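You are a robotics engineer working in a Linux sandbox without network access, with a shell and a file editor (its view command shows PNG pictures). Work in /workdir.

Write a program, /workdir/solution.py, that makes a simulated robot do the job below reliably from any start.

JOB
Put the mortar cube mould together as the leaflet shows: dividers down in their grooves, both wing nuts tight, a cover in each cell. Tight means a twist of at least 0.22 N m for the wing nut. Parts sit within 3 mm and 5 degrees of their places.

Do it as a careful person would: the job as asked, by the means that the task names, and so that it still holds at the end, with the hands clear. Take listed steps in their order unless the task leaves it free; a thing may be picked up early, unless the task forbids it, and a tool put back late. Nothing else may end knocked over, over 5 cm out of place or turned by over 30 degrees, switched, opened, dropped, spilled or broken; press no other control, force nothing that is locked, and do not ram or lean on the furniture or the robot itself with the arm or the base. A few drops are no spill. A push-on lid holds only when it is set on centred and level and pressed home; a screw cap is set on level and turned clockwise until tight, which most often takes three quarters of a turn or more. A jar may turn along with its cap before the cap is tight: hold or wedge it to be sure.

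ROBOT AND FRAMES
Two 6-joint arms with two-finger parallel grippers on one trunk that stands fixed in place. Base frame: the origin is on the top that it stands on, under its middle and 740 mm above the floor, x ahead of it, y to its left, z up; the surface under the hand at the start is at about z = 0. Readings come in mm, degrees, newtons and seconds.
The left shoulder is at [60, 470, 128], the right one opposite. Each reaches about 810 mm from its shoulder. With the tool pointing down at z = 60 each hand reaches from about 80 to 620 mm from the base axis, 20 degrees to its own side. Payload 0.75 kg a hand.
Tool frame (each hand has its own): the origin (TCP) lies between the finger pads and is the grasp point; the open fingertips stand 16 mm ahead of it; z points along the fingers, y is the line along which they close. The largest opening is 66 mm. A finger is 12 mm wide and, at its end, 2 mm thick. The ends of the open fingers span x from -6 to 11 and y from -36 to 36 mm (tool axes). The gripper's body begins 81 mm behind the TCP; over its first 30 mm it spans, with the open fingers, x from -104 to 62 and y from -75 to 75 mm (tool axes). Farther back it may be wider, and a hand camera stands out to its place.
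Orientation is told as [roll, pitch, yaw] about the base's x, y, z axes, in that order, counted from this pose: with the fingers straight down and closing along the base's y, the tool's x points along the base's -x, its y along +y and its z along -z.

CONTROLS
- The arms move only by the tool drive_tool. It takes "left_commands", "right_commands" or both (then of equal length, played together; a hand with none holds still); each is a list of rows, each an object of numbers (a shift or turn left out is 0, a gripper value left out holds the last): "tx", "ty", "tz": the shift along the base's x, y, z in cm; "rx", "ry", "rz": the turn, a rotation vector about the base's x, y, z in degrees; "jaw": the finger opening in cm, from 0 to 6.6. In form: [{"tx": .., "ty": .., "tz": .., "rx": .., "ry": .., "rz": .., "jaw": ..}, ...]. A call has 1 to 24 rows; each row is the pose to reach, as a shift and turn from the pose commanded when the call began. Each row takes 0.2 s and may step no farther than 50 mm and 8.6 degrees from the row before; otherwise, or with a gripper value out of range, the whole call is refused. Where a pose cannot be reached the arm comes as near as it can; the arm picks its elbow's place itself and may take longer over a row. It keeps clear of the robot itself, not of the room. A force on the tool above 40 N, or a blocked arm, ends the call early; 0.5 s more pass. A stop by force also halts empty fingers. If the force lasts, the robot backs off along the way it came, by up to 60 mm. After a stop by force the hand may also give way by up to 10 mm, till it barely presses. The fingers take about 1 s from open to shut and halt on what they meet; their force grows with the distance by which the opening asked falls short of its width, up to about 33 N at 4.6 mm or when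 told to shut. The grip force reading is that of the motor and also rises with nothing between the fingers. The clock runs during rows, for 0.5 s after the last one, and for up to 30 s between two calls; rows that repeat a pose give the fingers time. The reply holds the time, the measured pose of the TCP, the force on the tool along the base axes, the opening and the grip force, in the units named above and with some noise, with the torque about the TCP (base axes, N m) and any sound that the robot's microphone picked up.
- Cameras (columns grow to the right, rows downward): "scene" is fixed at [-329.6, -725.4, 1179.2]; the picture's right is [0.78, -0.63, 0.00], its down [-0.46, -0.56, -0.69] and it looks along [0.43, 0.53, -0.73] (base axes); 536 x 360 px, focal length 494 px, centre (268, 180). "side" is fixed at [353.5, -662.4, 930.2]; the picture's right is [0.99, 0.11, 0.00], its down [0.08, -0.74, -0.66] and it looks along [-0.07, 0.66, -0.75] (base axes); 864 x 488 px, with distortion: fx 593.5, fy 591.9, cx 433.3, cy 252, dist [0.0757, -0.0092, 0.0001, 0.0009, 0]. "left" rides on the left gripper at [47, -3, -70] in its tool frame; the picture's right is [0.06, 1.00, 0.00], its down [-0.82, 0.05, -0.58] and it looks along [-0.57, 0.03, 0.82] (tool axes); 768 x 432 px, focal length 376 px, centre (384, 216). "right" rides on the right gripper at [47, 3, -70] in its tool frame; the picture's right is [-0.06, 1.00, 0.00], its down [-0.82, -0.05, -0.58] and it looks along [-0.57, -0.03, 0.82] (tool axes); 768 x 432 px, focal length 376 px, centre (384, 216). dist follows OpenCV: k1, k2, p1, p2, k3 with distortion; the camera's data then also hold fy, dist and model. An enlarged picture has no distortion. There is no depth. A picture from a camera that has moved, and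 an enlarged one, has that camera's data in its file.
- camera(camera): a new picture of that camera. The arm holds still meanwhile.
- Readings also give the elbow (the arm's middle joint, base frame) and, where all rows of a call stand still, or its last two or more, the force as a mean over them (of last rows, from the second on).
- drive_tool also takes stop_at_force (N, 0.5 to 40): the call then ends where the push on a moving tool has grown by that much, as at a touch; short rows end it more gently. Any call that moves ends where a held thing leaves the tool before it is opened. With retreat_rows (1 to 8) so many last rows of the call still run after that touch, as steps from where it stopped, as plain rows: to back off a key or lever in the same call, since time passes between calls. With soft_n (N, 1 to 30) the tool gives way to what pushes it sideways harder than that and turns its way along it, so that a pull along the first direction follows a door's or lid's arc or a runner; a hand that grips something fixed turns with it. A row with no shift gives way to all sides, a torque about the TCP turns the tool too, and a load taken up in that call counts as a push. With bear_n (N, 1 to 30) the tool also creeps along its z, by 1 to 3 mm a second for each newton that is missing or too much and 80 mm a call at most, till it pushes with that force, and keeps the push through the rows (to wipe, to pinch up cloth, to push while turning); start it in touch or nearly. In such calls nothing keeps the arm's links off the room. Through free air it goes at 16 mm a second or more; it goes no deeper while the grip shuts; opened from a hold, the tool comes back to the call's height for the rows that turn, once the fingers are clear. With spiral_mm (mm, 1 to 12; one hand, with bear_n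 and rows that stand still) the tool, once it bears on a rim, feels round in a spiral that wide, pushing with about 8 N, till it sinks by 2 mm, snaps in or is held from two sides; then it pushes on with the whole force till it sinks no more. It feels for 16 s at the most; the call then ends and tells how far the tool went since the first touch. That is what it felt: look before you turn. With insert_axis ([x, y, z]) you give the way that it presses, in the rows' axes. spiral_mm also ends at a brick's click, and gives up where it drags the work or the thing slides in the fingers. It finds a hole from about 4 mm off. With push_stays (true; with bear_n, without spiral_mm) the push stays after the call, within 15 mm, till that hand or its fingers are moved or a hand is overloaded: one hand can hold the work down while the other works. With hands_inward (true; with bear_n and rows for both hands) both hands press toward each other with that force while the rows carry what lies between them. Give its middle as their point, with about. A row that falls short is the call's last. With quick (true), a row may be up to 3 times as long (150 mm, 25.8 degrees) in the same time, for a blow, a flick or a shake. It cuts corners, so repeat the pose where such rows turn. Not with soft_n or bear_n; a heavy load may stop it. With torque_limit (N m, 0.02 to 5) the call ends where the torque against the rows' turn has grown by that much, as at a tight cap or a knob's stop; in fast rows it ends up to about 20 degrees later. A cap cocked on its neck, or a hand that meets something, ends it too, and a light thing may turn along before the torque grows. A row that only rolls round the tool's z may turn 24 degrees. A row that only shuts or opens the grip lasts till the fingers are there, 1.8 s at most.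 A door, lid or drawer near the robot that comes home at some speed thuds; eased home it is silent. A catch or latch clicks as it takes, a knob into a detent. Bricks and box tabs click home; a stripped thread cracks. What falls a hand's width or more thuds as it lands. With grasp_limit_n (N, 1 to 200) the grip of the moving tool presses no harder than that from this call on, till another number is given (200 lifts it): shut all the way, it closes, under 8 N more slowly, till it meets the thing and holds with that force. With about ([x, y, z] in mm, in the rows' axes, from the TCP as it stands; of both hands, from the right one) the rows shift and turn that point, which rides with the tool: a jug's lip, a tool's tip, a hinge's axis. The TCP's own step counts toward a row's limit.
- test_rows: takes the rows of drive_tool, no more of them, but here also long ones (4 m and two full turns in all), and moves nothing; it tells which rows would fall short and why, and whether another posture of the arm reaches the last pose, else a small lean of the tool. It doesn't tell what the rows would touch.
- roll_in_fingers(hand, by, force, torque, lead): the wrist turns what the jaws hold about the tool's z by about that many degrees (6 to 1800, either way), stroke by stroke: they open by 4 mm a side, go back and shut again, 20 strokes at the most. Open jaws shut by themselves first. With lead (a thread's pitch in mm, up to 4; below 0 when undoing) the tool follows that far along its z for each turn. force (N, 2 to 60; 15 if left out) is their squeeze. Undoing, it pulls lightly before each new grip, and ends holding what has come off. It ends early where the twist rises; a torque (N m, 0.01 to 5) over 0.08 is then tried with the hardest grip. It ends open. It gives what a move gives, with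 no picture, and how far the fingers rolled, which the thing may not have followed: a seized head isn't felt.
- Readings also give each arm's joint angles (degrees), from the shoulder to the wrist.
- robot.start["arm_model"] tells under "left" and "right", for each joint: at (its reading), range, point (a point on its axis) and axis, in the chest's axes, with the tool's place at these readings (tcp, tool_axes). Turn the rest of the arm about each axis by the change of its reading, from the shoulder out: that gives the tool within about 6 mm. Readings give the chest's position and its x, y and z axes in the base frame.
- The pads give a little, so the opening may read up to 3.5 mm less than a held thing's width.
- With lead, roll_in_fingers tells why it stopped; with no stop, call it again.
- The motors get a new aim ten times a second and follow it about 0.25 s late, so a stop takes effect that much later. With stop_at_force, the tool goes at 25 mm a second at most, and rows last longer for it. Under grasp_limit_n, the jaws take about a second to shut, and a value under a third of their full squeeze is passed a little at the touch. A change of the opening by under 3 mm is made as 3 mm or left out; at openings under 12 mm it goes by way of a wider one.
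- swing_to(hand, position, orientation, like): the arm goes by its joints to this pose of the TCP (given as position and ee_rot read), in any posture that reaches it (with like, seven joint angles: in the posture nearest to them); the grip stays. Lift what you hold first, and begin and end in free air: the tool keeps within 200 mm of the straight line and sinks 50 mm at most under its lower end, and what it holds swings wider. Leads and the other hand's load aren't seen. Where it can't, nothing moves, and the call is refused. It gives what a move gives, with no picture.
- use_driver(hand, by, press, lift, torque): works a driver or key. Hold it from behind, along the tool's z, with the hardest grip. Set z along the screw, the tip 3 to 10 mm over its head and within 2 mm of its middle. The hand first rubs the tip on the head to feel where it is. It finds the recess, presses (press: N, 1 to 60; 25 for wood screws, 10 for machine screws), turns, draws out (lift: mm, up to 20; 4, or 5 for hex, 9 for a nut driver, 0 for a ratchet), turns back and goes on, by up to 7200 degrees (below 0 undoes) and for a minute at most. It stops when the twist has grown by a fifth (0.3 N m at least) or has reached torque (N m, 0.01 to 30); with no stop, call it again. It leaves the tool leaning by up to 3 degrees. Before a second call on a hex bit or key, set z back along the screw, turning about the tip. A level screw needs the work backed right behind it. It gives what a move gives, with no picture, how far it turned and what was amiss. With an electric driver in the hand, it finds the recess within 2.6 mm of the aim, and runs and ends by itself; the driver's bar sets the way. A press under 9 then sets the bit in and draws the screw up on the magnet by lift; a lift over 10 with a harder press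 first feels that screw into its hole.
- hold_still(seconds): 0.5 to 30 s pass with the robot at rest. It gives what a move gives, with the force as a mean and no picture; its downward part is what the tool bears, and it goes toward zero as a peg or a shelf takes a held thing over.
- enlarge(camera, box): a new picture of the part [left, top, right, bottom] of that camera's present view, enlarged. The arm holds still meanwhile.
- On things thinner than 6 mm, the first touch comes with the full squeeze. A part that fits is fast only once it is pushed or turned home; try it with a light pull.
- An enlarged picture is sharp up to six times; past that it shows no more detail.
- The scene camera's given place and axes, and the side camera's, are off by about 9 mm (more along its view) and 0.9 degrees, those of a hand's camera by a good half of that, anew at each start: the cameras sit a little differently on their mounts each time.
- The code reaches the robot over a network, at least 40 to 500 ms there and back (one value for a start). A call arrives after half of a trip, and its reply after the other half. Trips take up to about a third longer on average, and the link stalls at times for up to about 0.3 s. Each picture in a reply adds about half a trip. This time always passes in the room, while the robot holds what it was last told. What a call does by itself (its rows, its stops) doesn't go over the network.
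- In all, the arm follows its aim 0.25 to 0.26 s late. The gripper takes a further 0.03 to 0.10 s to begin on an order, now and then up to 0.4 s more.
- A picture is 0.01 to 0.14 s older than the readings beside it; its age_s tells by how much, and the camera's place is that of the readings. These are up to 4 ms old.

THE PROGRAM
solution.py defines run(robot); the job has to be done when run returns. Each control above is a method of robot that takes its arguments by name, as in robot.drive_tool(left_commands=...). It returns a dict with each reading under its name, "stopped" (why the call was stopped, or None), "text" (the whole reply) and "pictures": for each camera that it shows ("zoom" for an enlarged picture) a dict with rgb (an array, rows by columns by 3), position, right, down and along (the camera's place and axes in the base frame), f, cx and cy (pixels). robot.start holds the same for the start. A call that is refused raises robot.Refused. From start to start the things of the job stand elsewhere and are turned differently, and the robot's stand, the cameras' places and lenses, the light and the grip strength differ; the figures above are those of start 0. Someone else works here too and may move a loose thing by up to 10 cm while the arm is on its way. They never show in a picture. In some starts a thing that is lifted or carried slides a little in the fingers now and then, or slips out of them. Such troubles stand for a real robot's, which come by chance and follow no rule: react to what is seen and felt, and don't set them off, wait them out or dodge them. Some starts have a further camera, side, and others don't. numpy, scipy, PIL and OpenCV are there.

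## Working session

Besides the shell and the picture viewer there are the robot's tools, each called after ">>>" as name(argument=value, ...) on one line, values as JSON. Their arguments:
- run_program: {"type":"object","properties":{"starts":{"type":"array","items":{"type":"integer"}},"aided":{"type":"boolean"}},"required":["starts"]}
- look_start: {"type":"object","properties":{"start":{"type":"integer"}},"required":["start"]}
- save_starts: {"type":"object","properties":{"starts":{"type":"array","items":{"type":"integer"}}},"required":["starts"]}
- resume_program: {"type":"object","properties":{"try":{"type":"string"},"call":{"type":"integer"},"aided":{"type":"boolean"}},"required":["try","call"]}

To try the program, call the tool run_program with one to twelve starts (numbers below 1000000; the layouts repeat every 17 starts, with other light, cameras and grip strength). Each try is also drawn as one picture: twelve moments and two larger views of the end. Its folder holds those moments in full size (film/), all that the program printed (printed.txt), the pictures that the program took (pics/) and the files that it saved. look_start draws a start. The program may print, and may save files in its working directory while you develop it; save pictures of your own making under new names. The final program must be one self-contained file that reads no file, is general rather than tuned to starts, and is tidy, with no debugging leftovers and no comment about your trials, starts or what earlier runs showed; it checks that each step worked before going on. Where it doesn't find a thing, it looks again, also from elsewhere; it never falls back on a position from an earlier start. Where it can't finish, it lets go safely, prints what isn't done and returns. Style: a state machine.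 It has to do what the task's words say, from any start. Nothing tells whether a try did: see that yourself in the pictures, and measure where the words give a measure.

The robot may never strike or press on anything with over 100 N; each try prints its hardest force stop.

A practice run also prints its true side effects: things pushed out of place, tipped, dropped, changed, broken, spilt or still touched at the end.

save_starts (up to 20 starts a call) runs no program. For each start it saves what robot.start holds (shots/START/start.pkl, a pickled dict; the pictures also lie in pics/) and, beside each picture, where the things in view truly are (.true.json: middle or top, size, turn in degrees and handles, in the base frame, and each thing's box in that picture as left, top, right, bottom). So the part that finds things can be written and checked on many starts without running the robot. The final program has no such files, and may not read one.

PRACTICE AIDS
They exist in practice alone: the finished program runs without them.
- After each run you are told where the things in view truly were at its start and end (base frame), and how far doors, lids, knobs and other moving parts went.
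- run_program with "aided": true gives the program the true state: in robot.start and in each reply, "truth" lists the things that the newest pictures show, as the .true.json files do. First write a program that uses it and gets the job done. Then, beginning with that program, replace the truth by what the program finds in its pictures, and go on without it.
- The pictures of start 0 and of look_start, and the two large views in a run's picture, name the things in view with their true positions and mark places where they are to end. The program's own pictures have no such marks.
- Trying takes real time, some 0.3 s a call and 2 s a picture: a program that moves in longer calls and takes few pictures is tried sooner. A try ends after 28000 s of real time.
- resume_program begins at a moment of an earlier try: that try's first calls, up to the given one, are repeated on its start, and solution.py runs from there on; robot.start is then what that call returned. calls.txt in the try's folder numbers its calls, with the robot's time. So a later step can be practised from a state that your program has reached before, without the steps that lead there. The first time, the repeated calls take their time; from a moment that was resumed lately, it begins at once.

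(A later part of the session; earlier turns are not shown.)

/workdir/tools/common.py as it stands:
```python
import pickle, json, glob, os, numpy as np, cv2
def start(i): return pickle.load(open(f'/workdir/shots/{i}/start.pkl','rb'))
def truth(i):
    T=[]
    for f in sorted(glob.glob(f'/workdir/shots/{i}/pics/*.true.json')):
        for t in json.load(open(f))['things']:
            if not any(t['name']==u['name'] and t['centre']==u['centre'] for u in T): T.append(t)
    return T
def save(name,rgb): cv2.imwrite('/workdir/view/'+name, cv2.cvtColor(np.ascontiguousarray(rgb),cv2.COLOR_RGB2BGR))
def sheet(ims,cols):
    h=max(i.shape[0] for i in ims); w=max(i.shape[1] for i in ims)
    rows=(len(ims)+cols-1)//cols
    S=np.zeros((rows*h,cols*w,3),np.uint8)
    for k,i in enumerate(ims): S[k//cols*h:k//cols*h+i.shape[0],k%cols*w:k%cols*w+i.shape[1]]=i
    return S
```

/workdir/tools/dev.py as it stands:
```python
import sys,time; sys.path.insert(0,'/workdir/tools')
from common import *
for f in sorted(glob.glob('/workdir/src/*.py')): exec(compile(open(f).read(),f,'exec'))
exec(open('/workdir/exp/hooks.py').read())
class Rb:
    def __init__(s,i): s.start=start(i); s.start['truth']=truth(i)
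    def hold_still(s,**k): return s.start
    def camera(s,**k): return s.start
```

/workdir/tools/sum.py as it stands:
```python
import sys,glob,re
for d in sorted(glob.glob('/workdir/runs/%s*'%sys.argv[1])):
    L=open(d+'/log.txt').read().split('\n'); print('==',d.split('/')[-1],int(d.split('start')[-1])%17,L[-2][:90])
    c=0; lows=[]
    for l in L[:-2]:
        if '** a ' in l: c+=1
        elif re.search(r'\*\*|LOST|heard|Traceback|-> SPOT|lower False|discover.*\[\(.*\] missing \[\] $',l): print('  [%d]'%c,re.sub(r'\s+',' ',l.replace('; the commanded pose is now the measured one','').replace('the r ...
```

>>> run_program(starts=[120,122,123,124,126,128,133,134])

```text
start 120: the program ran to its end; ended at 2120 s after 1133 calls; force stops 0; side effects: none; picture: runs/046_start120/film.png
truly, at the start (base frame, mm): mould plate middle [369.0, 120.0, 49.0], turned -86.0 degrees; mould wall middle [531.0, 373.0, 25.0], turned 4.0 degrees; mould wall middle [511.0, -5.0, 25.0], turned 92.0 degrees; divider middle [370.0, 424.0, 31.0], turned -101.0 degrees; divider middle [363.0, 389.0, 31.0], turned -101.0 degrees; divider middle [356.0, 354.0, 31.0], turned -101.0 degrees; divider middle [349.0, 318.0, 31.0], turned -101.0 degrees; filling collar middle [392.0, -194.0, 10.0], turned 3.0 degrees; spacer middle [376.0, -92.0, 10.0], turned 32.0 degrees; spacer middle [268.0, -266.0, 10.0], turned -82.0 degrees; cell cover middle [359.0, 523.0, 20.0], turned 94.0 degrees; cell cover middle [209.0, 281.0, 20.0], turned 94.0 degrees; cell cover middle [467.0, 533.0, 20.0], turned 17.0 degrees; wing nut middle [254.0, -29.0, 9.0], turned 92.0 degrees; wing nut middle [252.0, 167.0, 9.0], turned 74.0 degrees; pier brick middle [438.0,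 -359.0, 17.0], turned 93.0 degrees
truly, at the end (base frame, mm): mould plate middle [369.0, 120.0, 49.0], turned -86.0 degrees; mould wall middle [401.0, 122.0, 39.0], turned -86.0 degrees; mould wall middle [337.0, 117.0, 39.0], turned 94.0 degrees; divider middle [371.0, 92.0, 39.0], turned 94.0 degrees; divider middle [363.0, 204.0, 39.0], turned 94.0 degrees; divider middle [367.0, 148.0, 39.0], turned -86.0 degrees; divider middle [375.0, 36.0, 39.0], turned -86.0 degrees; filling collar middle [369.0, 120.0, 74.0], turned 94.0 degrees; spacer middle [359.0, 245.0, 80.0], turned 61.0 degrees; spacer middle [379.0, -5.0, 80.0], turned 44.0 degrees; cell cover middle [368.0, 120.0, 78.0], turned 4.0 degrees; cell cover middle [374.0, 63.0, 78.0], turned -86.0 degrees; cell cover middle [364.0, 176.0, 78.0], turned -175.0 degrees; wing nut middle [379.0, -5.0, 102.0], turned -106.0 degrees; wing nut middle [359.0, 246.0, 102.0], turned -76.0 degrees; keystone middle [474.0, -780.0, 36.0], turned -95.0 degrees
320 carry: the divider has slid in the fingers
855 grasp: the right hand was stopped: stopped in row 6 (right h
924 carry: the left hand was stopped: stopped in row 12 (left ha
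1183 reach: the wing nut has moved
1201 grasp: the fingers do not get round the wing nut
2120 The mould is together.

start 122: the program ran to its end; ended at 2379 s after 1291 calls; force stops 6, the hardest at 52 N; side effects: none; picture: runs/046_start122/film.png
truly, at the start (base frame, mm): mould plate middle [321.0, 56.0, 49.0], turned -87.0 degrees; mould wall middle [447.0, 219.0, 25.0], turned 100.0 degrees; mould wall middle [465.0, -202.0, 25.0], turned 105.0 degrees; divider middle [291.0, 356.0, 31.0], turned -79.0 degrees; divider middle [298.0, 321.0, 31.0], turned -79.0 degrees; divider middle [305.0, 286.0, 31.0], turned -79.0 degrees; divider middle [311.0, 250.0, 31.0], turned -79.0 degrees; filling collar middle [239.0, -283.0, 10.0], turned 12.0 degrees; spacer middle [116.0, -14.0, 10.0], turned -102.0 degrees; spacer middle [448.0, 9.0, 10.0], turned 2.0 degrees; cell cover middle [113.0, 163.0, 20.0], turned 116.0 degrees; cell cover middle [430.0, 436.0, 20.0], turned -6.0 degrees; cell cover middle [574.0, 367.0, 20.0], turned 48.0 degrees; wing nut middle [466.0, 61.0, 9.0], turned 47.0 degrees; wing nut middle [451.0, -51.0, 9.0], turned -85.0 degrees; pier brick middle [438.0, -409.0, 17.0], turned 93.0 degrees
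truly, at the end (base frame, mm): mould plate middle [321.0, 56.0, 49.0], turned -87.0 degrees; mould wall middle [353.0, 57.0, 39.0], turned -87.0 degrees; mould wall middle [289.0, 54.0, 39.0], turned 93.0 degrees; divider middle [316.0, 140.0, 39.0], turned 93.0 degrees; divider middle [323.0, 27.0, 39.0], turned -87.0 degrees; divider middle [321.0, 83.0, 39.0], turned -87.0 degrees; divider middle [326.0, -29.0, 39.0], turned -87.0 degrees; filling collar middle [321.0, 56.0, 74.0], turned 93.0 degrees; spacer middle [327.0, -70.0, 80.0], turned 170.0 degrees; spacer middle [315.0, 182.0, 80.0], turned -56.0 degrees; cell cover middle [323.0, -1.0, 78.0], turned -178.0 degrees; cell cover middle [321.0, 56.0, 78.0], turned -177.0 degrees; cell cover middle [319.0, 112.0, 78.0], turned 2.0 degrees; wing nut middle [315.0, 182.0, 102.0], turned 120.0 degrees; wing nut middle [327.0, -70.0, 102.0], turned 174.0 degrees; keystone middle [474.0, -830.0, 36.0], turned -95.0 degrees
550 insert: the divider has slid in the fingers
618 grasp: the left hand was stopped: stopped in row 3 (left han
714 insert: the divider has slid in the fingers
761 insert: the divider has slid in the fingers
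1219 set_down: the left hand was stopped: stopped in row 6 (left 
2378 The mould is together.

start 123: the program ran to its end; ended at 1851 s after 1090 calls; force stops 0; side effects: none; picture: runs/046_start123/film.png
truly, at the start (base frame, mm): mould plate middle [352.0, 124.0, 49.0], turned -94.0 degrees; mould wall middle [457.0, 232.0, 25.0], turned 96.0 degrees; mould wall middle [477.0, -16.0, 25.0], turned 78.0 degrees; divider middle [285.0, 439.0, 31.0], turned -107.0 degrees; divider middle [274.0, 404.0, 31.0], turned -107.0 degrees; divider middle [264.0, 370.0, 31.0], turned -107.0 degrees; divider middle [253.0, 336.0, 31.0], turned -107.0 degrees; filling collar middle [407.0, -195.0, 10.0], turned 9.0 degrees; spacer middle [225.0, 178.0, 10.0], turned 157.0 degrees; spacer middle [132.0, -141.0, 10.0], turned 23.0 degrees; cell cover middle [589.0, 396.0, 20.0], turned 163.0 degrees; cell cover middle [85.0, 191.0, 20.0], turned 125.0 degrees; cell cover middle [464.0, 473.0, 20.0], turned -90.0 degrees; wing nut middle [336.0, -78.0, 9.0], turned -112.0 degrees; wing nut middle [205.0, -16.0, 9.0], turned 116.0 degrees; pier brick middle [438.0, -359.0, 17.0], turned 93.0 degrees
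truly, at the end (base frame, mm): mould plate middle [352.0, 124.0, 49.0], turned -94.0 degrees; mould wall middle [384.0, 122.0, 39.0], turned -94.0 degrees; mould wall middle [320.0, 126.0, 39.0], turned 86.0 degrees; divider middle [358.0, 208.0, 39.0], turned 86.0 degrees; divider middle [346.0, 40.0, 39.0], turned -94.0 degrees; divider middle [354.0, 152.0, 39.0], turned -94.0 degrees; divider middle [350.0, 96.0, 39.0], turned -94.0 degrees; filling collar middle [352.0, 124.0, 74.0], turned 85.0 degrees; spacer middle [361.0, 250.0, 80.0], turned 3.0 degrees; spacer middle [343.0, -1.0, 80.0], turned -24.0 degrees; cell cover middle [355.0, 179.0, 78.0], turned 86.0 degrees; cell cover middle [348.0, 68.0, 78.0], turned 176.0 degrees; cell cover middle [352.0, 123.0, 78.0], turned -94.0 degrees; wing nut middle [342.0, -1.0, 102.0], turned -11.0 degrees; wing nut middle [361.0, 250.0, 102.0], turned 108.0 degrees; keystone middle [474.0, -780.0, 36.0], turned -95.0 degrees
1850 The mould is together.

start 124: the program ran to its end; ended at 1827 s after 1046 calls; force stops 0; side effects: none; picture: runs/046_start124/film.png
truly, at the start (base frame, mm): mould plate middle [350.0, 113.0, 49.0], turned -88.0 degrees; mould wall middle [476.0, 132.0, 25.0], turned 74.0 degrees; mould wall middle [189.0, 149.0, 25.0], turned 98.0 degrees; divider middle [269.0, 404.0, 31.0], turned -94.0 degrees; divider middle [266.0, 368.0, 31.0], turned -94.0 degrees; divider middle [264.0, 332.0, 31.0], turned -94.0 degrees; divider middle [261.0, 297.0, 31.0], turned -94.0 degrees; filling collar middle [377.0, -190.0, 10.0], turned 0.0 degrees; spacer middle [65.0, 225.0, 10.0], turned 165.0 degrees; spacer middle [256.0, -289.0, 10.0], turned -63.0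 degrees; cell cover middle [365.0, 359.0, 20.0], turned 50.0 degrees; cell cover middle [333.0, 531.0, 20.0], turned 25.0 degrees; cell cover middle [492.0, 368.0, 20.0], turned 143.0 degrees; wing nut middle [111.0, 33.0, 9.0], turned -1.0 degrees; wing nut middle [180.0, -32.0, 9.0], turned -66.0 degrees; pier brick middle [438.0, -359.0, 17.0], turned 93.0 degrees
truly, at the end (base frame, mm): mould plate middle [350.0, 113.0, 49.0], turned -88.0 degrees; mould wall middle [318.0, 111.0, 39.0], turned 92.0 degrees; mould wall middle [382.0, 113.0, 39.0], turned -88.0 degrees; divider middle [348.0, 196.0, 39.0], turned 91.0 degrees; divider middle [353.0, 28.0, 39.0], turned -89.0 degrees; divider middle [350.0, 140.0, 39.0], turned -89.0 degrees; divider middle [350.0, 84.0, 39.0], turned -89.0 degrees; filling collar middle [350.0, 113.0, 74.0], turned 92.0 degrees; spacer middle [347.0, 239.0, 80.0], turned -168.0 degrees; spacer middle [354.0, -13.0, 80.0], turned 114.0 degrees; cell cover middle [350.0, 168.0, 78.0], turned 92.0 degrees; cell cover middle [350.0, 55.0, 78.0], turned -179.0 degrees; cell cover middle [351.0, 112.0, 78.0], turned 91.0 degrees; wing nut middle [347.0, 239.0, 102.0], turned 118.0 degrees; wing nut middle [353.0, -13.0, 102.0], turned 52.0 degrees; keystone middle [474.0, -780.0, 36.0], turned -95.0 degrees
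162 grasp: the fingers do not get round the wall
1827 The mould is together.

start 126: the program ran to its end; ended at 1052 s after 471 calls; force stops 0; side effects: none; picture: runs/046_start126/film.png
truly, at the start (base frame, mm): mould plate middle [349.0, 77.0, 49.0], turned -91.0 degrees; mould wall middle [482.0, 240.0, 25.0], turned -84.0 degrees; mould wall middle [436.0, 21.0, 25.0], turned 92.0 degrees; divider middle [297.0, 420.0, 31.0], turned -68.0 degrees; divider middle [310.0, 387.0, 31.0], turned -68.0 degrees; divider middle [324.0, 354.0, 31.0], turned -68.0 degrees; divider middle [337.0, 320.0, 31.0], turned -68.0 degrees; filling collar middle [341.0, -190.0, 10.0], turned 4.0 degrees; spacer middle [258.0, 12.0, 10.0], turned -58.0 degrees; spacer middle [279.0, -287.0, 10.0], turned 119.0 degrees; cell cover middle [451.0, 507.0, 20.0], turned 124.0 degrees; cell cover middle [420.0, 329.0, 20.0], turned 88.0 degrees; cell cover middle [220.0, 224.0, 20.0], turned 136.0 degrees; wing nut middle [478.0, -38.0, 9.0], turned -87.0 degrees; wing nut middle [194.0, 35.0, 9.0], turned -4.0 degrees; pier brick middle [438.0, -359.0, 17.0], turned 93.0 degrees
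truly, at the end (base frame, mm): mould plate middle [349.0, 77.0, 49.0], turned -91.0 degrees; mould wall middle [318.0, 77.0, 39.0], turned 89.0 degrees; mould wall middle [382.0, 76.0, 39.0], turned -91.0 degrees; divider middle [349.0, -8.0, 39.0], turned 89.0 degrees; divider middle [351.0, 160.0, 39.0], turned 89.0 degrees; divider middle [349.0, 48.0, 39.0], turned -91.0 degrees; divider middle [351.0, 104.0, 39.0], turned -91.0 degrees; filling collar middle [349.0, 77.0, 74.0], turned 89.0 degrees; spacer middle [352.0, 202.0, 80.0], turned -46.0 degrees; cell cover middle [451.0, 507.0, 20.0], turned 124.0 degrees; cell cover middle [420.0, 329.0, 20.0], turned 88.0 degrees; cell cover middle [220.0, 224.0, 20.0], turned 136.0 degrees; wing nut middle [478.0, -38.0, 9.0], turned -87.0 degrees; wing nut middle [194.0, 35.0, 9.0], turned -4.0 degrees; keystone middle [474.0, -780.0, 36.0], turned -95.0 degrees; skewback middle [348.0, -886.0, 19.0], turned -94.0 degrees
662 choose: no way is found to take a spacer to its place
694 choose: no way is found to take a spacer to its place
726 choose: no way is found to take a spacer to its place
758 choose: no way is found to take a spacer to its place
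791 choose: no way is found to take a spacer to its place
1051 Not done: spacer, wing nut, wing nut, cover, cover, cover, t

start 128: the program ran to its end; ended at 2627 s after 1288 calls; force stops 0; side effects: none; picture: runs/046_start128/film.png
truly, at the start (base frame, mm): mould plate middle [358.0, 43.0, 49.0], turned -91.0 degrees; mould wall middle [390.0, 430.0, 25.0], turned -107.0 degrees; mould wall middle [476.0, -33.0, 25.0], turned 72.0 degrees; divider middle [284.0, 482.0, 31.0], turned -88.0 degrees; divider middle [285.0, 446.0, 31.0], turned -88.0 degrees; divider middle [287.0, 410.0, 31.0], turned -88.0 degrees; divider middle [288.0, 374.0, 31.0], turned -88.0 degrees; filling collar middle [335.0, -202.0, 10.0], turned 0.0 degrees; spacer middle [257.0, 35.0, 10.0], turned -97.0 degrees; spacer middle [156.0, -131.0, 10.0], turned 86.0 degrees; cell cover middle [148.0, 191.0, 20.0], turned -121.0 degrees; cell cover middle [62.0, 270.0, 20.0], turned 79.0 degrees; cell cover middle [315.0, 265.0, 20.0], turned -35.0 degrees; wing nut middle [234.0, -89.0, 9.0], turned -16.0 degrees; wing nut middle [423.0, -280.0, 9.0], turned -31.0 degrees; pier brick middle [438.0, -359.0, 17.0], turned 93.0 degrees
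truly, at the end (base frame, mm): mould plate middle [358.0, 43.0, 49.0], turned -91.0 degrees; mould wall middle [326.0, 43.0, 39.0], turned 89.0 degrees; mould wall middle [391.0, 42.0, 39.0], turned -91.0 degrees; divider middle [357.0, -42.0, 39.0], turned 89.0 degrees; divider middle [360.0, 127.0, 39.0], turned 89.0 degrees; divider middle [358.0, 14.0, 39.0], turned -91.0 degrees; divider middle [358.0, 71.0, 39.0], turned -91.0 degrees; filling collar middle [358.0, 43.0, 74.0], turned -91.0 degrees; spacer middle [359.0, 169.0, 80.0], turned -9.0 degrees; spacer middle [356.0, -82.0, 80.0], turned -54.0 degrees; cell cover middle [358.0, 43.0, 78.0], turned 90.0 degrees; cell cover middle [357.0, -13.0, 78.0], turned 180.0 degrees; cell cover middle [358.0, 99.0, 78.0], turned 89.0 degrees; wing nut middle [357.0, -83.0, 102.0], turned 55.0 degrees; wing nut middle [360.0, 169.0, 102.0], turned 46.0 degrees; keystone middle [474.0, -780.0, 36.0], turned -95.0 degrees
1221 grasp: the right hand was stopped: stopped in row 7 (right h
2627 The mould is together.

start 133: the program ran to its end; ended at 2008 s after 958 calls; force stops 0; side effects: none; picture: runs/046_start133/film.png
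truly, at the start (base frame, mm): mould plate middle [213.0, 44.0, 49.0], turned 1.0 degrees; mould wall middle [447.0, 239.0, 25.0], turned -95.0 degrees; mould wall middle [468.0, -4.0, 25.0], turned -90.0 degrees; divider middle [344.0, 286.0, 31.0], turned -112.0 degrees; divider middle [331.0, 252.0, 31.0], turned -112.0 degrees; divider middle [317.0, 219.0, 31.0], turned -112.0 degrees; divider middle [304.0, 186.0, 31.0], turned -112.0 degrees; filling collar middle [289.0, -236.0, 10.0], turned 11.0 degrees; spacer middle [144.0, 202.0, 10.0], turned 150.0 degrees; spacer middle [397.0, -35.0, 10.0], turned 90.0 degrees; cell cover middle [243.0, 447.0, 20.0], turned -150.0 degrees; cell cover middle [416.0, 573.0, 20.0], turned -38.0 degrees; cell cover middle [419.0, 414.0, 20.0], turned -128.0 degrees; wing nut middle [225.0, -53.0, 9.0], turned -2.0 degrees; wing nut middle [493.0, 221.0, 9.0], turned -94.0 degrees; pier brick middle [438.0, -359.0, 17.0], turned 93.0 degrees
truly, at the end (base frame, mm): mould plate middle [213.0, 43.0, 49.0], turned 1.0 degrees; mould wall middle [211.0, 76.0, 39.0], turned 1.0 degrees; mould wall middle [213.0, 11.0, 39.0], turned -179.0 degrees; divider middle [240.0, 44.0, 39.0], turned -179.0 degrees; divider middle [184.0, 43.0, 39.0], turned -179.0 degrees; divider middle [336.0, -110.0, 25.0], turned -150.0 degrees; divider middle [418.0, 150.0, 25.0], turned -61.0 degrees; filling collar middle [289.0, -236.0, 10.0], turned 11.0 degrees; spacer middle [144.0, 202.0, 10.0], turned 150.0 degrees; spacer middle [397.0, -35.0, 10.0], turned 90.0 degrees; cell cover middle [243.0, 447.0, 20.0], turned -150.0 degrees; cell cover middle [416.0, 573.0, 20.0], turned -38.0 degrees; cell cover middle [419.0, 414.0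, 20.0], turned -128.0 degrees; wing nut middle [225.0, -53.0, 9.0], turned -2.0 degrees; wing nut middle [493.0, 221.0, 9.0], turned -94.0 degrees; keystone middle [474.0, -780.0, 36.0], turned -95.0 degrees
706 release: the divider does not sit right
1027 insert: the divider does not go down
1241 insert: the divider has slid in the fingers
1585 insert: the divider does not go down
1707 reach: the divider has moved
2008 Not done: divider, divider, collar, spacer, spacer, wing nut

start 134: the program ran to its end; ended at 2080 s after 1155 calls; force stops 0; side effects: none; picture: runs/046_start134/film.png
truly, at the start (base frame, mm): mould plate middle [359.0, 66.0, 49.0], turned -88.0 degrees; mould wall middle [486.0, 204.0, 25.0], turned -80.0 degrees; mould wall middle [453.0, -59.0, 25.0], turned 91.0 degrees; divider middle [324.0, 372.0, 31.0], turned -61.0 degrees; divider middle [342.0, 341.0, 31.0], turned -61.0 degrees; divider middle [360.0, 309.0, 31.0], turned -61.0 degrees; divider middle [377.0, 278.0, 31.0], turned -61.0 degrees; filling collar middle [353.0, -240.0, 10.0], turned 5.0 degrees; spacer middle [226.0, -30.0, 10.0], turned 153.0 degrees; spacer middle [502.0, -125.0, 10.0], turned -53.0 degrees; cell cover middle [276.0, 460.0, 20.0], turned 66.0 degrees; cell cover middle [221.0, 364.0, 20.0], turned -179.0 degrees; cell cover middle [408.0, 498.0, 20.0], turned 98.0 degrees; wing nut middle [131.0, -122.0, 9.0], turned -145.0 degrees; wing nut middle [196.0, -117.0, 9.0], turned -138.0 degrees; pier brick middle [438.0, -409.0, 17.0], turned 93.0 degrees
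truly, at the end (base frame, mm): mould plate middle [360.0, 66.0, 49.0], turned -88.0 degrees; mould wall middle [328.0, 65.0, 39.0], turned 92.0 degrees; mould wall middle [392.0, 67.0, 39.0], turned -88.0 degrees; divider middle [363.0, -18.0, 39.0], turned 92.0 degrees; divider middle [358.0, 150.0, 39.0], turned 92.0 degrees; divider middle [360.0, 38.0, 39.0], turned -88.0 degrees; divider middle [359.0, 94.0, 39.0], turned -88.0 degrees; filling collar middle [360.0, 67.0, 74.0], turned 92.0 degrees; spacer middle [356.0, 192.0, 80.0], turned -11.0 degrees; spacer middle [363.0, -59.0, 80.0], turned -36.0 degrees; cell cover middle [360.0, 66.0, 78.0], turned -88.0 degrees; cell cover middle [359.0, 121.0, 78.0], turned -89.0 degrees; cell cover middle [362.0, 9.0, 78.0], turned -88.0 degrees; wing nut middle [356.0, 192.0, 102.0], turned 157.0 degrees; wing nut middle [363.0, -59.0, 102.0], turned -76.0 degrees; keystone middle [474.0, -830.0, 36.0], turned -95.0 degrees
2079 The mould is together.
```

```bash
cd /workdir; python tools/sum.py 046 | cut -c1-170 | grep -v "no way is" | head -90
```

```text
== 046_start120 1 1133 2120.1 ** The mould is together.
  [3]  218 320.6 ** carry: the divider has slid in the fingers
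  [8]  437 688.3 plan spacer right at [365 -111 0] -> SPOT [190 10 0] tilt 10/10 q3 88/72 cost 7.0 early 0 8.1s
  [8]  451 721.7 plan spacer right at [364 -113 24] -> SPOT [190 10 0] tilt 10/10 q3 86/73 cost 6.3 early 0 7.4s
  [9]  505 823.6 plan wing nut right at [231 -48 9] -> SPOT [316 -173 5] tilt 20/37 q3 68/92 cost 8.7 early 0 12.4s
  [9]  518 855.1 ** grasp: the right hand was stopped: stopped in row 6 (right hand): the held thing left the tool
  [9]  530 895.8 plan wing nut left at [230 152 10] -> SPOT [190 17 5] tilt 0/57 q3 114/131 cost 9.8 early 0 11.6s
  [9]  542 913.7 plan wing nut left at [233 153 32] -> SPOT [190 17 5] tilt 0/57 q3 113/132 cost 9.2 early 0 5.9s
  [9]  543 924.1 ** carry: the left hand was stopped: stopped in row 12 (left hand): the held thing left the tool
  [9]  558 977.1 plan wing nut left at [153 116 9] -> SPOT [193 16 5] tilt 18/47 q3 135/114 cost 10.8 early 0 12.0s
  [9]  572 1001.7 plan wing nut left at [152 118 31] -> SPOT [190 17 5] tilt 20/47 q3 135/126 cost 8.2 early 0 6.2s
  [10]  617 1096.8 plan wing nut right at [244 -47 14] -> SPOT [420 -176 9] tilt 1/33 q3 81/83 cost 14.1 early 10 23.0s
  [10]  635 1125.0 plan wing nut right at [245 -46 38] -> SPOT [420 -176 9] tilt 0/34 q3 78/81 cost 12.9 early 8 22.6s
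  [10]  651 1183.6 ** reach: the wing nut has moved
  [10]  661 1201.0 ** grasp: the fingers do not get round the wing nut
  [10]  670 1215.6 discover 2.2s [('wing nut', '[417 -170 14]')] missing [] 
  [10]  670 1215.6 ** reach: the wing nut has moved
  [10]  674 1220.7 plan wing nut right at [417 -170 14] -> SPOT [316 -173 5] tilt 39/47 q3 93/91 cost 10.9 early 0 5.5s
  [10]  688 1245.0 plan wing nut right at [420 -168 37] -> SPOT [316 -173 5] tilt 38/45 q3 93/90 cost 7.6 early 0 5.1s
== 046_start122 3 1291 2378.6 ** The mould is together.
  [5]  334 550.1 ** insert: the divider has slid in the fingers
  [5]  339 560.0 plan divider left at [323 -29 81] -> SPOT [190 310 0] tilt 11/31 q3 56/136 cost 9.6 early 0 3.1s
  [5]  350 593.5 LOST divider [190 310 0] [0.03 134.64]
  [5]  356 597.6 plan divider left at [190 355 2] -> SPOT [190 -150 0] tilt 34/50 q3 134/70 cost 15.7 early 0 3.1s
  [5]  362 618.4 ** grasp: the left hand was stopped: stopped in row 3 (left hand): the force on the tool passed its limit at 50 N ()
  [5]  367 622.9 plan divider left at [190 356 1] -> SPOT [190 -150 0] tilt 39/50 q3 131/70 cost 18.3 early 0 3.2s
  [5]  381 640.8 plan divider left at [191 355 27] -> SPOT [190 310 0] tilt 38/49 q3 130/138 cost 11.2 early 0 3.2s
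  [5]  422 710.0 lower False [-4.2 -9.9 49.1 -19.9 4.7 1.4] F [-3.9 11.7 4.0]
  [5]  425 714.8 ** insert: the divider has slid in the fingers
  [5]  445 761.7 ** insert: the divider has slid in the fingers
  [9]  613 1020.2 plan wing nut right at [467 -48 9] -> SPOT [383 -210 5] tilt 0/57 q3 49/131 cost 13.2 early 0 11.5s
  [9]  631 1062.6 plan wing nut right at [465 -49 32] -> SPOT [383 -210 5] tilt 2/57 q3 45/131 cost 8.7 early 0 5.5s
  [10]  678 1165.3 plan wing nut left at [461 71 9] -> SPOT [180 304 9] tilt 10/18 q3 59/139 cost 13.2 early 9 21.0s
  [10]  691 1183.4 plan wing nut left at [460 72 30] -> SPOT [180 304 9] tilt 10/19 q3 57/138 cost 12.6 early 10 21.1s
  [10]  698 1219.7 ** set_down: the left hand was stopped: stopped in row 6 (left hand): the force on the tool passed its limit at 42 N ()
  [10]  703 1222.3 plan wing nut left at [178 307 21] -> SPOT [180 304 9] tilt 19/19 q3 138/139 cost 12.6 early 10 21.3s
  [10]  712 1254.3 LOST wing nut [180 304 9] [0.22 237.22]
  [10]  720 1266.3 LOST wing nut [185 311 9] [0.35 252.29]
  [10]  720 1266.3 discover 2.0s [('wing nut', '[185 313 14]')] missing [] 
  [10]  720 1266.3 ** reach: the wing nut has moved
  [10]  732 1271.0 plan wing nut left at [185 313 14] -> SPOT [180 304 9] tilt 19/18 q3 144/139 cost 13.7 early 9 21.0s
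  [10]  741 1309.2 ** grasp: the left hand was stopped: stopped in row 1 (left hand): the force on the tool passed its limit at 42 N ()
  [10]  753 1314.7 plan wing nut left at [187 312 14] -> SPOT [180 304 9] tilt 19/18 q3 145/139 cost 13.7 early 9 20.4s
  [10]  763 1353.9 ** grasp: the left hand was stopped: stopped in row 1 (left hand): the force on the tool passed its limit at 52 N ()
  [10]  777 1359.7 plan wing nut left at [186 312 14] -> SPOT [180 304 9] tilt 19/18 q3 144/139 cost 13.7 early 9 20.0s
  [10]  785 1395.8 ** grasp: the left hand was stopped: stopped in row 1 (left hand): the force on the tool passed its limit at 40 N ()
  [10]  797 1401.5 plan wing nut left at [185 314 14] -> SPOT [180 304 9] tilt 19/18 q3 146/139 cost 13.8 early 9 21.0s
  [10]  805 1438.5 ** grasp: the left hand was stopped: stopped in row 1 (left hand): the force on the tool passed its limit at 48 N ()
  [10]  819 1443.8 plan wing nut left at [183 315 14] -> SPOT [180 304 9] tilt 19/18 q3 146/139 cost 13.7 early 9 20.3s
  [10]  832 1484.0 plan wing nut left at [182 313 38] -> SPOT [180 304 9] tilt 18/17 q3 143/139 cost 12.2 early 6 20.6s
== 046_start123 4 1090 1850.9 ** The mould is together.
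  [6]  408 588.0 lower False [-0.2 0.2 26.4 -0.3 1.7 -0.2] F [2.1 4.4 4.4]
  [9]  517 764.6 plan wing nut left at [210 -20 9] -> SPOT [193 264 5] tilt 20/37 q3 78/118 cost 8.2 early 0 11.6s
  [9]  530 786.0 plan wing nut left at [210 -21 34] -> SPOT [193 264 5] tilt 20/37 q3 77/119 cost 6.6 early 0 5.2s
  [10]  579 874.6 plan wing nut right at [364 -80 9] -> SPOT [278 -130 9] tilt 9/5 q3 92/111 cost 14.0 early 0 22.2s
  [10]  594 899.4 plan wing nut right at [364 -80 34] -> SPOT [278 -130 9] tilt 12/7 q3 94/113 cost 11.3 early 0 22.9s
== 046_start124 5 1046 1827.2 ** The mould is together.
  [0]  96 162.2 ** grasp: the fingers do not get round the wall
  [9]  530 756.3 plan wing nut right at [194 -36 9] -> SPOT [256 -153 5] tilt 0/57 q3 95/105 cost 9.7 early 0 13.2s
  [9]  544 780.6 plan wing nut right at [193 -33 35] -> SPOT [256 -153 5] tilt 1/57 q3 92/105 cost 8.7 early 0 6.4s
  [10]  589 846.9 plan wing nut right at [115 38 9] -> SPOT [256 -160 9] tilt 21/5 q3 72/118 cost 15.1 early 0 23.6s
  [10]  602 890.6 plan wing nut right at [115 37 36] -> SPOT [190 -62 9] tilt 28/3 q3 69/96 cost 11.6 early 0 24.6s
== 046_start126 7  471 1051.6 ** Not done: spacer, wing nut, wing nut, cover, cover, cover, tightening the w
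== 046_start128 9 1288 2627.1 ** The mould is together.
  [0]  126 249.5 discover 0.4s [('cover', '[74 270 0]')] missing [] 
  [1]  187 353.5 plan wall right at [486 -35 0] -> SPOT [190 -10 0] tilt 20/20 q3 60/78 cost 7.3 early 0 0.7s
  [1]  202 383.9 plan wall right at [489 -30 33] -> SPOT [190 -10 0] tilt 22/20 q3 58/78 cost 6.4 early 0 0.6s
  [5]  482 851.6 lower False [-0.5 0.6 48.5 0.3 0.2 0.2] F [10.2 -26.7 2.8]
  [9]  683 1221.9 ** grasp: the right hand was stopped: stopped in row 7 (right hand): the held thing left the tool
  [9]  693 1235.1 plan wing nut right at [244 -81 9] -> SPOT [218 -170 9] tilt 5/5 q3 102/118 cost 13.8 early 0 41.1s
  [9]  704 1292.1 plan wing nut right at [243 -82 33] -> SPOT [218 -170 9] tilt 3/5 q3 100/118 cost 11.3 early 0 20.7s
  [10]  753 1396.7 plan wing nut right at [438 -272 9] -> SPOT [190 18 9] tilt 20/25 q3 88/90 cost 15.3 early 10 18.9s
  [10]  767 1441.7 plan wing nut right at [436 -269 33] -> SPOT [190 18 9] tilt 20/25 q3 88/91 cost 12.8 early 10 19.1s
  [10]  778 1485.1 LOST wing nut [190 18 9] [0.27 212.16]
  [10]  789 1525.8 plan wing nut left at [187 26 14] -> SPOT [193 36 5] tilt 49/37 q3 133/113 cost 11.3 early 0 4.8s
  [10]  802 1548.6 plan wing nut left at [184 25 37] -> SPOT [193 36 5] tilt 49/36 q3 132/114 cost 6.8 early 0 4.6s
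  [16] 1250 2564.3 lower False [-1.1 2.1 4.8 1.4 -0.8 -0.3] F [11.0 -14.1 4.0]
== 046_start133 14  958 2008.2 ** Not done: divider, divider, collar, spacer, spacer, wing nut, wing nut, cov
  [4]  359 706.0 ** release: the divider does not sit right
  [4]  517 1027.8 ** insert: the divider does not go down
  [4]  617 1241.4 ** insert: the divider has slid in the fingers
  [4]  759 1585.2 ** insert: the divider does not go down
  [4]  764 1595.5 plan divider left at [291 45 73] -> SPOT [410 150 0] tilt 0/5 q3 74/86 cost 0.4 early 0 1.6s
  [4]  791 1654.6 plan divider left at [409 151 23] -> SPOT [410 150 0] tilt 1/1 q3 83/84 cost 0.4 early 0 1.6s
  [4]  802 1686.5 LOST divider [410 150 0] [0.18 213.89]
  [4]  810 1707.2 LOST divider [411 149 0] [0.35 139.54]
  [4]  810 1707.2 discover 0.9s [('divider', '[390 138 28]')] missing [] 
  [4]  810 1707.2 ** reach: the divider has moved
  [4]  866 1826.6 ** release: the divider does not sit right
  [4]  887 1867.2 plan divider right at [290 45 72] -> SPOT [330 -110 0] tilt 21/19 q3 66/95 cost 0.7 early 0 1.6s
```

```bash
cd /workdir; awk '$1>=255 && $1<=420' runs/046_start133/log.txt | grep -v "slide" | cut -c1-200 | head -90
```

```text
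 260  461.3   look#81 x9 l hand [-0.8 0.2 -0.4 -0.1 -0.1 -0.0] sup [0.83 3132.06] 7.0s | divider [0.0 0.1 0.0 0.1 0.0 -0.1] sup [0.67 276.88 0.64] gap 5.5 
 266  474.1   look#83 x9 l hand [-0.1 -0.2 0.7 0.0 0.2 0.0] sup [0.83 3143.79] 7.3s | divider [-0.1 -0.0 -0.1 0.0 -0.1 -0.0] sup [0.68 275.04 0.64] gap 5.5 
 272  487.8   look#85 x9 l hand [0.0 0.1 -1.1 -0.0 -0.2 0.0] sup [0.82 3206.68] 7.0s | divider [0.0 -0.1 -0.1 0.3 0.0 0.1] sup [0.62 307.35 0.60] gap 5.5 
 277  499.5   look#87 x9 l hand [0.1 0.1 0.1 -0.1 -0.0 0.1] sup [0.82 2923.17] 6.9s | divider [-0.1 0.0 0.3 0.0 -0.1 0.0] sup [0.60 301.97 0.58] gap 5.5 
 277  499.5   entry [0.7 -0.4 48.4 -0.1 -0.1 0.1]
 280  509.2   look#89 x9 l hand [0.1 0.1 -0.4 0.1 0.0 -0.0] sup [0.82 2751.03] 6.9s | divider [0.1 -0.0 0.0 0.1 0.3 -0.1] sup [0.61 278.84 0.57] gap 5.5 
 283  519.6   look#91 x9 l hand [-0.2 -0.0 0.5 0.0 0.0 0.0] sup [0.82 2263.88] 7.0s | divider [0.3 -0.1 -0.2 0.1 0.5 -0.1] sup [0.58 232.09 0.54] gap 5.5 
 286  530.1   look#93 x9 l hand [0.1 0.3 0.4 0.0 0.0 -0.0] sup [0.82 1949.19] 6.5s | divider [0.4 -0.2 -0.5 0.2 0.5 0.1] sup [0.62 186.06 0.60] gap 5.5 
 289  539.8   look#95 x2 l hand [-0.1 -0.1 -0.5 -0.0 0.1 0.0] sup [0.84 1755.67] 1.3s | divider [-2.9 -0.9 2.1 4.1 -3.1 0.2] sup [0.63 148.25 0.62] gap 5.5 
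 289  539.8   lower True [-2.5 -4.5 -1.4 -3.0 3.6 -0.1] F [1.3 -4.3 14.2]
 289  539.8 RELEASE
 294  547.0   look#97 x1 l hand [-0.1 -0.0 -0.6 -0.1 -0.1 -0.2] sup [0.84 3728.98] 1.0s | divider [-0.2 -0.1 -0.3 0.2 0.1 0.4] sup [0.61 266.32 0.58] gap 18.5 
 294  547.0   takes True [-0.2 -0.2 -0.3  0.2  0.1  0.4]
 294  547.0 ** a divider is in place
 296  547.0   plan divider left at [310 217 6] -> seat [290 43 14] tilt 0/0 q3 113/80 cost 2.4 early 14 0.3s
 296  547.0 REACH
 299  554.2   look#99 x3 l hand [0.2 0.3 0.7 0.1 -0.0 0.3] sup [0.82 2996.88] 2.1s | divider [0.6 0.2 -0.2 0.2 -0.5 0.2] sup [0.65 345.80 0.52] gap 18.5 
 299  554.2   discover 0.4s [] missing ['divider'] 
 299  554.2 GRASP
 306  570.4 CARRY
 308  570.4   look#101 x9 l hand [0.2 0.0 0.3 0.1 -0.3 -0.1] sup [0.77 2413.11] 5.5s | divider [-0.5 -0.0 -0.3 0.1 0.1 -0.3] sup [0.55 308.34 0.47] gap 5.5 
 309  570.4   plan divider left at [310 217 30] -> seat [290 43 14] tilt 0/0 q3 111/79 cost 1.9 early 14 0.0s
 313  584.1   look#103 x9 l hand [-0.1 0.2 -0.9 -0.2 -0.1 -0.1] sup [0.82 3107.74] 6.2s | divider [-0.5 -0.4 0.0 0.8 -0.2 0.7] sup [0.68 333.44 0.65] gap 5.5 
 313  584.1 INSERT
 317  593.6   look#105 x9 l hand [-0.2 -0.1 0.8 0.0 -0.1 -0.0] sup [0.81 2990.15] 7.1s | divider [-0.2 0.1 0.1 -0.2 -0.2 0.1] sup [0.68 334.98 0.65] gap 5.5 
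 322  606.0   look#107 x9 l hand [0.3 -0.2 -0.3 -0.1 -0.1 0.1] sup [0.81 2884.17] 7.1s | divider [0.0 -0.0 0.1 0.1 0.1 0.0] sup [0.67 313.49 0.63] gap 5.5 
 325  615.8   look#109 x9 l hand [0.3 0.4 -0.4 0.2 0.1 0.0] sup [0.81 2964.37] 7.2s | divider [0.2 0.0 -0.3 -0.1 0.2 0.1] sup [0.67 334.12 0.64] gap 5.5 
 329  626.5   look#111 x9 l hand [-0.5 0.1 0.5 -0.0 -0.1 -0.0] sup [0.81 2943.10] 7.1s | divider [-0.1 0.0 0.2 -0.0 -0.3 -0.1] sup [0.68 331.44 0.64] gap 5.5 
 335  640.0   look#113 x9 l hand [0.1 -0.2 -0.2 -0.0 0.1 -0.1] sup [0.81 3005.27] 7.4s | divider [-0.1 -0.1 0.2 0.2 -0.0 -0.1] sup [0.67 331.69 0.64] gap 5.5 
 340  652.8   look#115 x9 l hand [0.1 0.1 -0.1 0.1 -0.1 0.1] sup [0.81 2690.13] 7.4s | divider [0.2 0.1 -0.2 -0.3 0.2 0.1] sup [0.67 309.80 0.65] gap 5.5 
 340  652.8   entry [-0.6 0.0 44.8 -0.2 -0.0 0.0]
 343  663.1   look#117 x9 l hand [0.1 -0.1 0.0 0.0 0.0 0.0] sup [0.82 2550.48] 7.3s | divider [-0.0 0.0 -0.1 -0.1 -0.0 0.1] sup [0.68 269.55 0.63] gap 5.5 
 346  673.6   look#119 x9 l hand [0.2 -0.0 0.1 0.2 -0.1 -0.1] sup [0.82 2333.71] 6.9s | divider [0.1 -0.0 0.0 0.4 0.2 -0.2] sup [0.67 222.22 0.63] gap 5.5 
 349  682.8   look#121 x9 l hand [-0.2 0.1 0.1 -0.1 -0.0 0.0] sup [0.82 2248.36] 7.4s | divider [-0.0 -0.0 0.2 0.6 0.1 -0.5] sup [0.67 213.20 0.63] gap 5.5 
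 349  682.8   lower True [-0.7 -0.3 13.4 0.0 1.0 0.5] F [1.6 -3.5 4.1]
 349  682.8 RELEASE
 359  706.0   look#123 x3 l hand [0.0 0.1 -0.5 -0.1 0.2 -0.0] sup [0.82 3479.29] 2.7s | divider [3.4 -0.5 -0.2 -0.1 -3.4 0.2] sup [0.81 239.30 0.64] gap 18.5 
 359  706.0   takes False [ 3.3 -0.5 -0.2 -0.1 -3.4  0.2]
 359  706.0 ** release: the divider does not sit right
 359  706.0 RECOVER
 363  712.2   plan divider left at [297 184 6] -> seat [289 44 14] tilt 0/0 q3 110/80 cost 3.5 early 14 0.1s
 363  712.2 REACH
 367  720.1   look#125 x3 l hand [0.0 0.2 0.6 0.0 -0.1 0.2] sup [0.83 3120.00] 2.1s | divider [0.3 0.4 -0.2 0.0 -0.1 0.2] sup [0.63 364.38 0.54] gap 18.5 
 367  720.1 GRASP
 372  732.8 CARRY
 374  732.8   look#127 x9 l hand [-0.4 0.1 -0.2 0.0 -0.1 -0.0] sup [0.82 2822.65] 5.9s | divider [0.8 0.5 4.9 -1.7 -0.3 -0.3] sup [0.64 318.21 0.48] gap 5.5 
 375  732.8   plan divider left at [296 186 24] -> seat [289 44 14] tilt 2/2 q3 108/81 cost 2.6 early 8 0.0s
 379  746.8   look#129 x9 l hand [-0.0 0.5 -0.3 -0.1 -0.1 -0.1] sup [0.82 3165.68] 6.9s | divider [-0.6 -0.9 0.0 2.3 -0.0 0.8] sup [0.69 333.93 0.65] gap 5.5 
 379  746.8 INSERT
 383  757.0   look#131 x9 l hand [-0.2 -0.2 0.4 -0.1 0.0 -0.0] sup [0.82 3106.48] 7.0s | divider [-0.2 -0.0 0.3 0.2 -0.4 0.1] sup [0.70 335.27 0.68] gap 5.5 
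 389  770.0   look#133 x9 l hand [0.3 0.2 -0.2 0.1 0.0 0.0] sup [0.82 3113.35] 7.2s | divider [0.1 -0.0 0.1 -0.0 0.2 0.0] sup [0.70 337.24 0.67] gap 5.5 
 394  782.4   look#135 x9 l hand [0.0 -0.3 -0.1 -0.0 -0.2 0.1] sup [0.83 2938.18] 7.0s | divider [0.4 0.3 -0.2 -1.1 0.6 0.1] sup [0.68 309.27 0.63] gap 5.5 
 397  792.1   look#137 x9 l hand [-0.1 0.1 -0.0 -0.1 0.1 -0.1] sup [0.81 3078.80] 7.2s | divider [-0.1 -0.2 -0.2 0.5 -0.2 0.0] sup [0.69 340.17 0.65] gap 5.5 
 401  802.8   look#139 x9 l hand [-0.1 0.2 0.1 0.1 0.0 -0.0] sup [0.83 3079.92] 7.4s | divider [-0.3 -0.1 0.3 0.5 -0.5 -0.1] sup [0.71 337.31 0.67] gap 5.5 
 407  816.6   look#141 x1 l hand [0.1 -0.1 -0.3 -0.0 -0.0 0.0] sup [0.82 3258.82] 0.9s | divider [0.0 -0.1 0.1 0.3 0.1 -0.1] sup [0.71 338.22 0.69] gap 5.5 
 412  822.7   look#143 x9 l hand [0.1 -0.0 0.2 -0.0 -0.0 0.0] sup [0.82 2954.54] 6.6s | divider [0.2 0.3 -0.2 -0.9 0.1 0.3] sup [0.66 341.58 0.62] gap 5.5 
 415  832.0   look#145 x9 l hand [-0.2 0.0 -0.0 0.0 0.1 0.0] sup [0.82 2992.20] 6.4s | divider [0.0 -0.2 -0.0 0.5 0.2 -0.3] sup [0.69 341.42 0.65] gap 5.5 
 419  841.9   look#147 x1 l hand [-0.0 -0.1 0.3 -0.0 -0.1 -0.0] sup [0.83 3103.78] 0.8s | divider [-0.4 -0.2 0.5 0.7 -0.5 -0.1] sup [0.75 340.57 0.71] gap 5.5 
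```

```bash
cd /workdir; cat tools/sh.py; python tools/sh.py 046_start133 2 768 121 122 123 124
```

```text
import sys,glob,cv2,numpy as np
from common import sheet
run=sys.argv[1]; cols=int(sys.argv[2]); W=int(sys.argv[3]); ims=[]
for n in sys.argv[4:]:
    f=sorted(glob.glob('/workdir/runs/%s*/%03d_*.jpg'%(run,int(n))))[0]; im=cv2.imread(f); im=cv2.resize(im,(W,int(W*im.shape[0]/im.shape[1])),interpolation=cv2.INTER_AREA)
    cv2.putText(im,f.split('/')[-1][:-4],(4,16),0,.55,(0,255,255),1); ims.append(im)
cv2.imwrite('/workdir/view/a.png',sheet(ims,cols))
```

View /workdir/view/a.png

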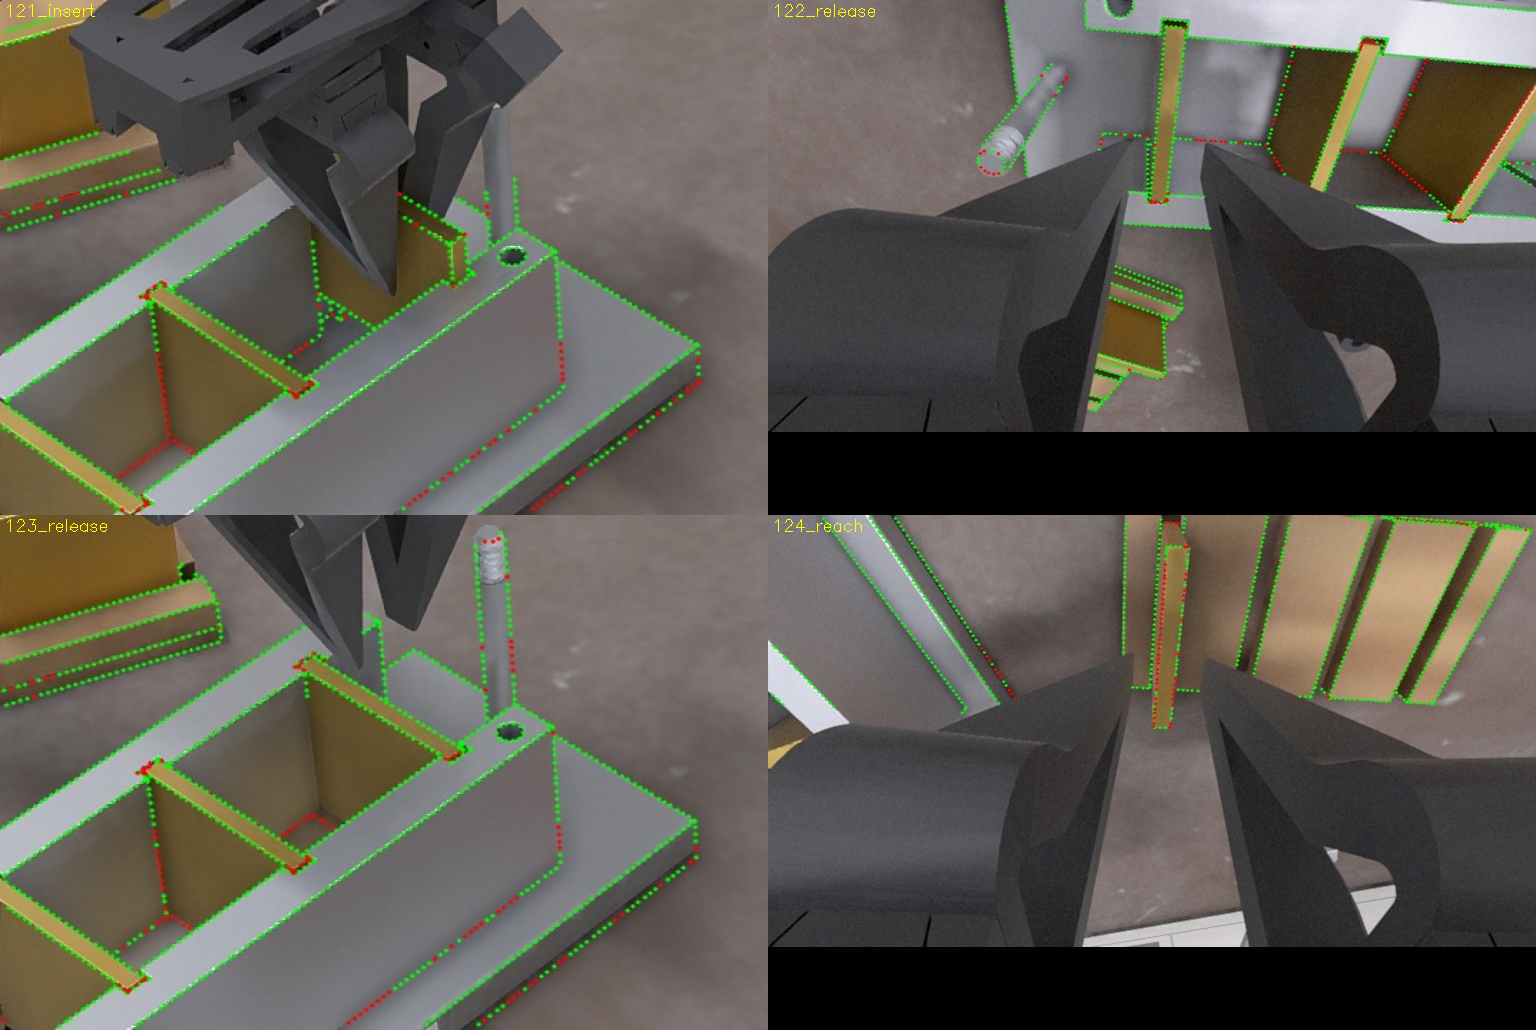

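```bash
cd /workdir; grep -n "discover\|spacer" runs/046_start126/log.txt | cut -c1-330 | head -14; cat tools/rp.py; ls runs/046_start126/*.pkl | tail -22 | head -5
```

```text
2:  29   18.9   discover 5.9s [('plate', '[389 100 0]'), ('collar', '[377 -171 0]'), ('cover', '[498 550 0]'), ('cover', '[258 254 0]'), ('cover', '[466 366 0]'), ('rack', '[359 405 0]'), ('wall', '[528 271 0]'), ('wall', '[478 44 0]'), ('wing nut', '[230 71 9]'), ('wing nut', '[534 -13 9]'), ('spacer', '[295 35 0]'), ('spacer',
213: 404  612.0   plan spacer left at [295 35 0] -> seat [389 225 70] tilt 0/0 q3 77/100 cost 1.4 early 0 0.6s
215: 407  618.4   look#130 x1 l hand [1.3 0.0 -1.0 0.0 0.0 -0.0] sup [0.87 878.23] 0.5s | spacer [-1.4 -0.3 0.0 0.0 0.0 -0.0] sup [0.73 140.66 0.71] gap 38.3 
218: 416  630.1   look#132 x1 l hand [-1.7 -0.1 0.7 0.2 0.3 -0.4] sup [0.85 2496.91] 0.8s | spacer [-0.0 0.1 -0.3 0.5 -0.2 0.0] sup [0.90 173.03 0.86] gap 20.2 
219: 417  630.1   plan spacer left at [294 35 24] -> seat [389 226 70] tilt 1/1 q3 76/100 cost 1.7 early 0 0.0s
220: 420  635.7   look#134 x1 l hand [0.2 0.3 0.2 -0.2 -0.4 0.4] sup [0.87 5812.48] 0.9s | spacer [0.2 0.1 -0.3 -0.6 0.1 -0.0] sup [0.94 187.51 0.91] gap 20.2 
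224: 424  638.8   look#136 x1 l hand [-0.2 0.1 0.3 0.0 0.1 -0.0] sup [0.87 5661.96] 1.1s | spacer [-0.0 0.0 0.0 -0.0 -0.0 -0.0] sup [0.93 191.18 0.90] gap 20.2 
229: 430  644.8   look#138 x1 l hand [0.4 0.2 -0.2 -0.0 -0.0 -0.0] sup [0.87 5665.84] 1.1s | spacer [0.0 -0.1 0.0 0.0 0.1 0.0] sup [0.95 191.13 0.93] gap 20.2 
234: 435  650.1   look#140 x1 l hand [-0.1 -0.1 -0.1 0.1 -0.0 0.1] sup [0.89 5421.63] 1.1s | spacer [0.0 0.1 -0.1 0.3 -0.1 0.0] sup [0.92 186.06 0.90] gap 20.2 
236: 438  653.5   look#142 x1 l hand [-0.0 -0.1 -0.1 -0.1 -0.0 -0.1] sup [0.89 5286.81] 1.0s | spacer [-0.0 -0.1 0.0 -0.3 0.3 0.0] sup [0.90 176.45 0.86] gap 20.2 
238: 441  656.5   look#144 x1 l hand [0.4 -0.2 0.4 0.0 -0.2 0.1] sup [0.86 5184.67] 1.1s | spacer [0.0 -0.0 0.2 2.0 0.6 -0.0] sup [0.93 120.77 0.90] gap 20.2 
241: 446  662.1   look#146 x1 l hand [-0.1 0.5 -0.4 0.1 0.2 -0.1] sup [0.86 6499.40] 1.1s | spacer [0.1 -0.3 0.3 -0.0 -0.0 0.0] sup [0.81 261.92 0.75] gap 38.1 
243: 446  662.1 ** a spacer is in place
244: 446  662.1 ** choose: no way is found to take a spacer to its place
from dev import *
import pickle
class Up(pickle.Unpickler):
    def persistent_load(s,k): return None if k=='robot' else np.zeros(k[1],np.uint8) if isinstance(k,tuple) else globals()[k]
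    def find_class(s,m,n): return globals()[n] if n in globals() and 'numpy' not in m else super().find_class(m,n)
def load(p): return Up(open(sorted(glob.glob('/workdir/runs/'+p))[-1],'rb')).load()
runs/046_start126/job_0304_choose.pkl
runs/046_start126/job_0317_carry.pkl
runs/046_start126/job_0326_insert.pkl
runs/046_start126/job_0354_choose.pkl
runs/046_start126/job_0369_carry.pkl
```

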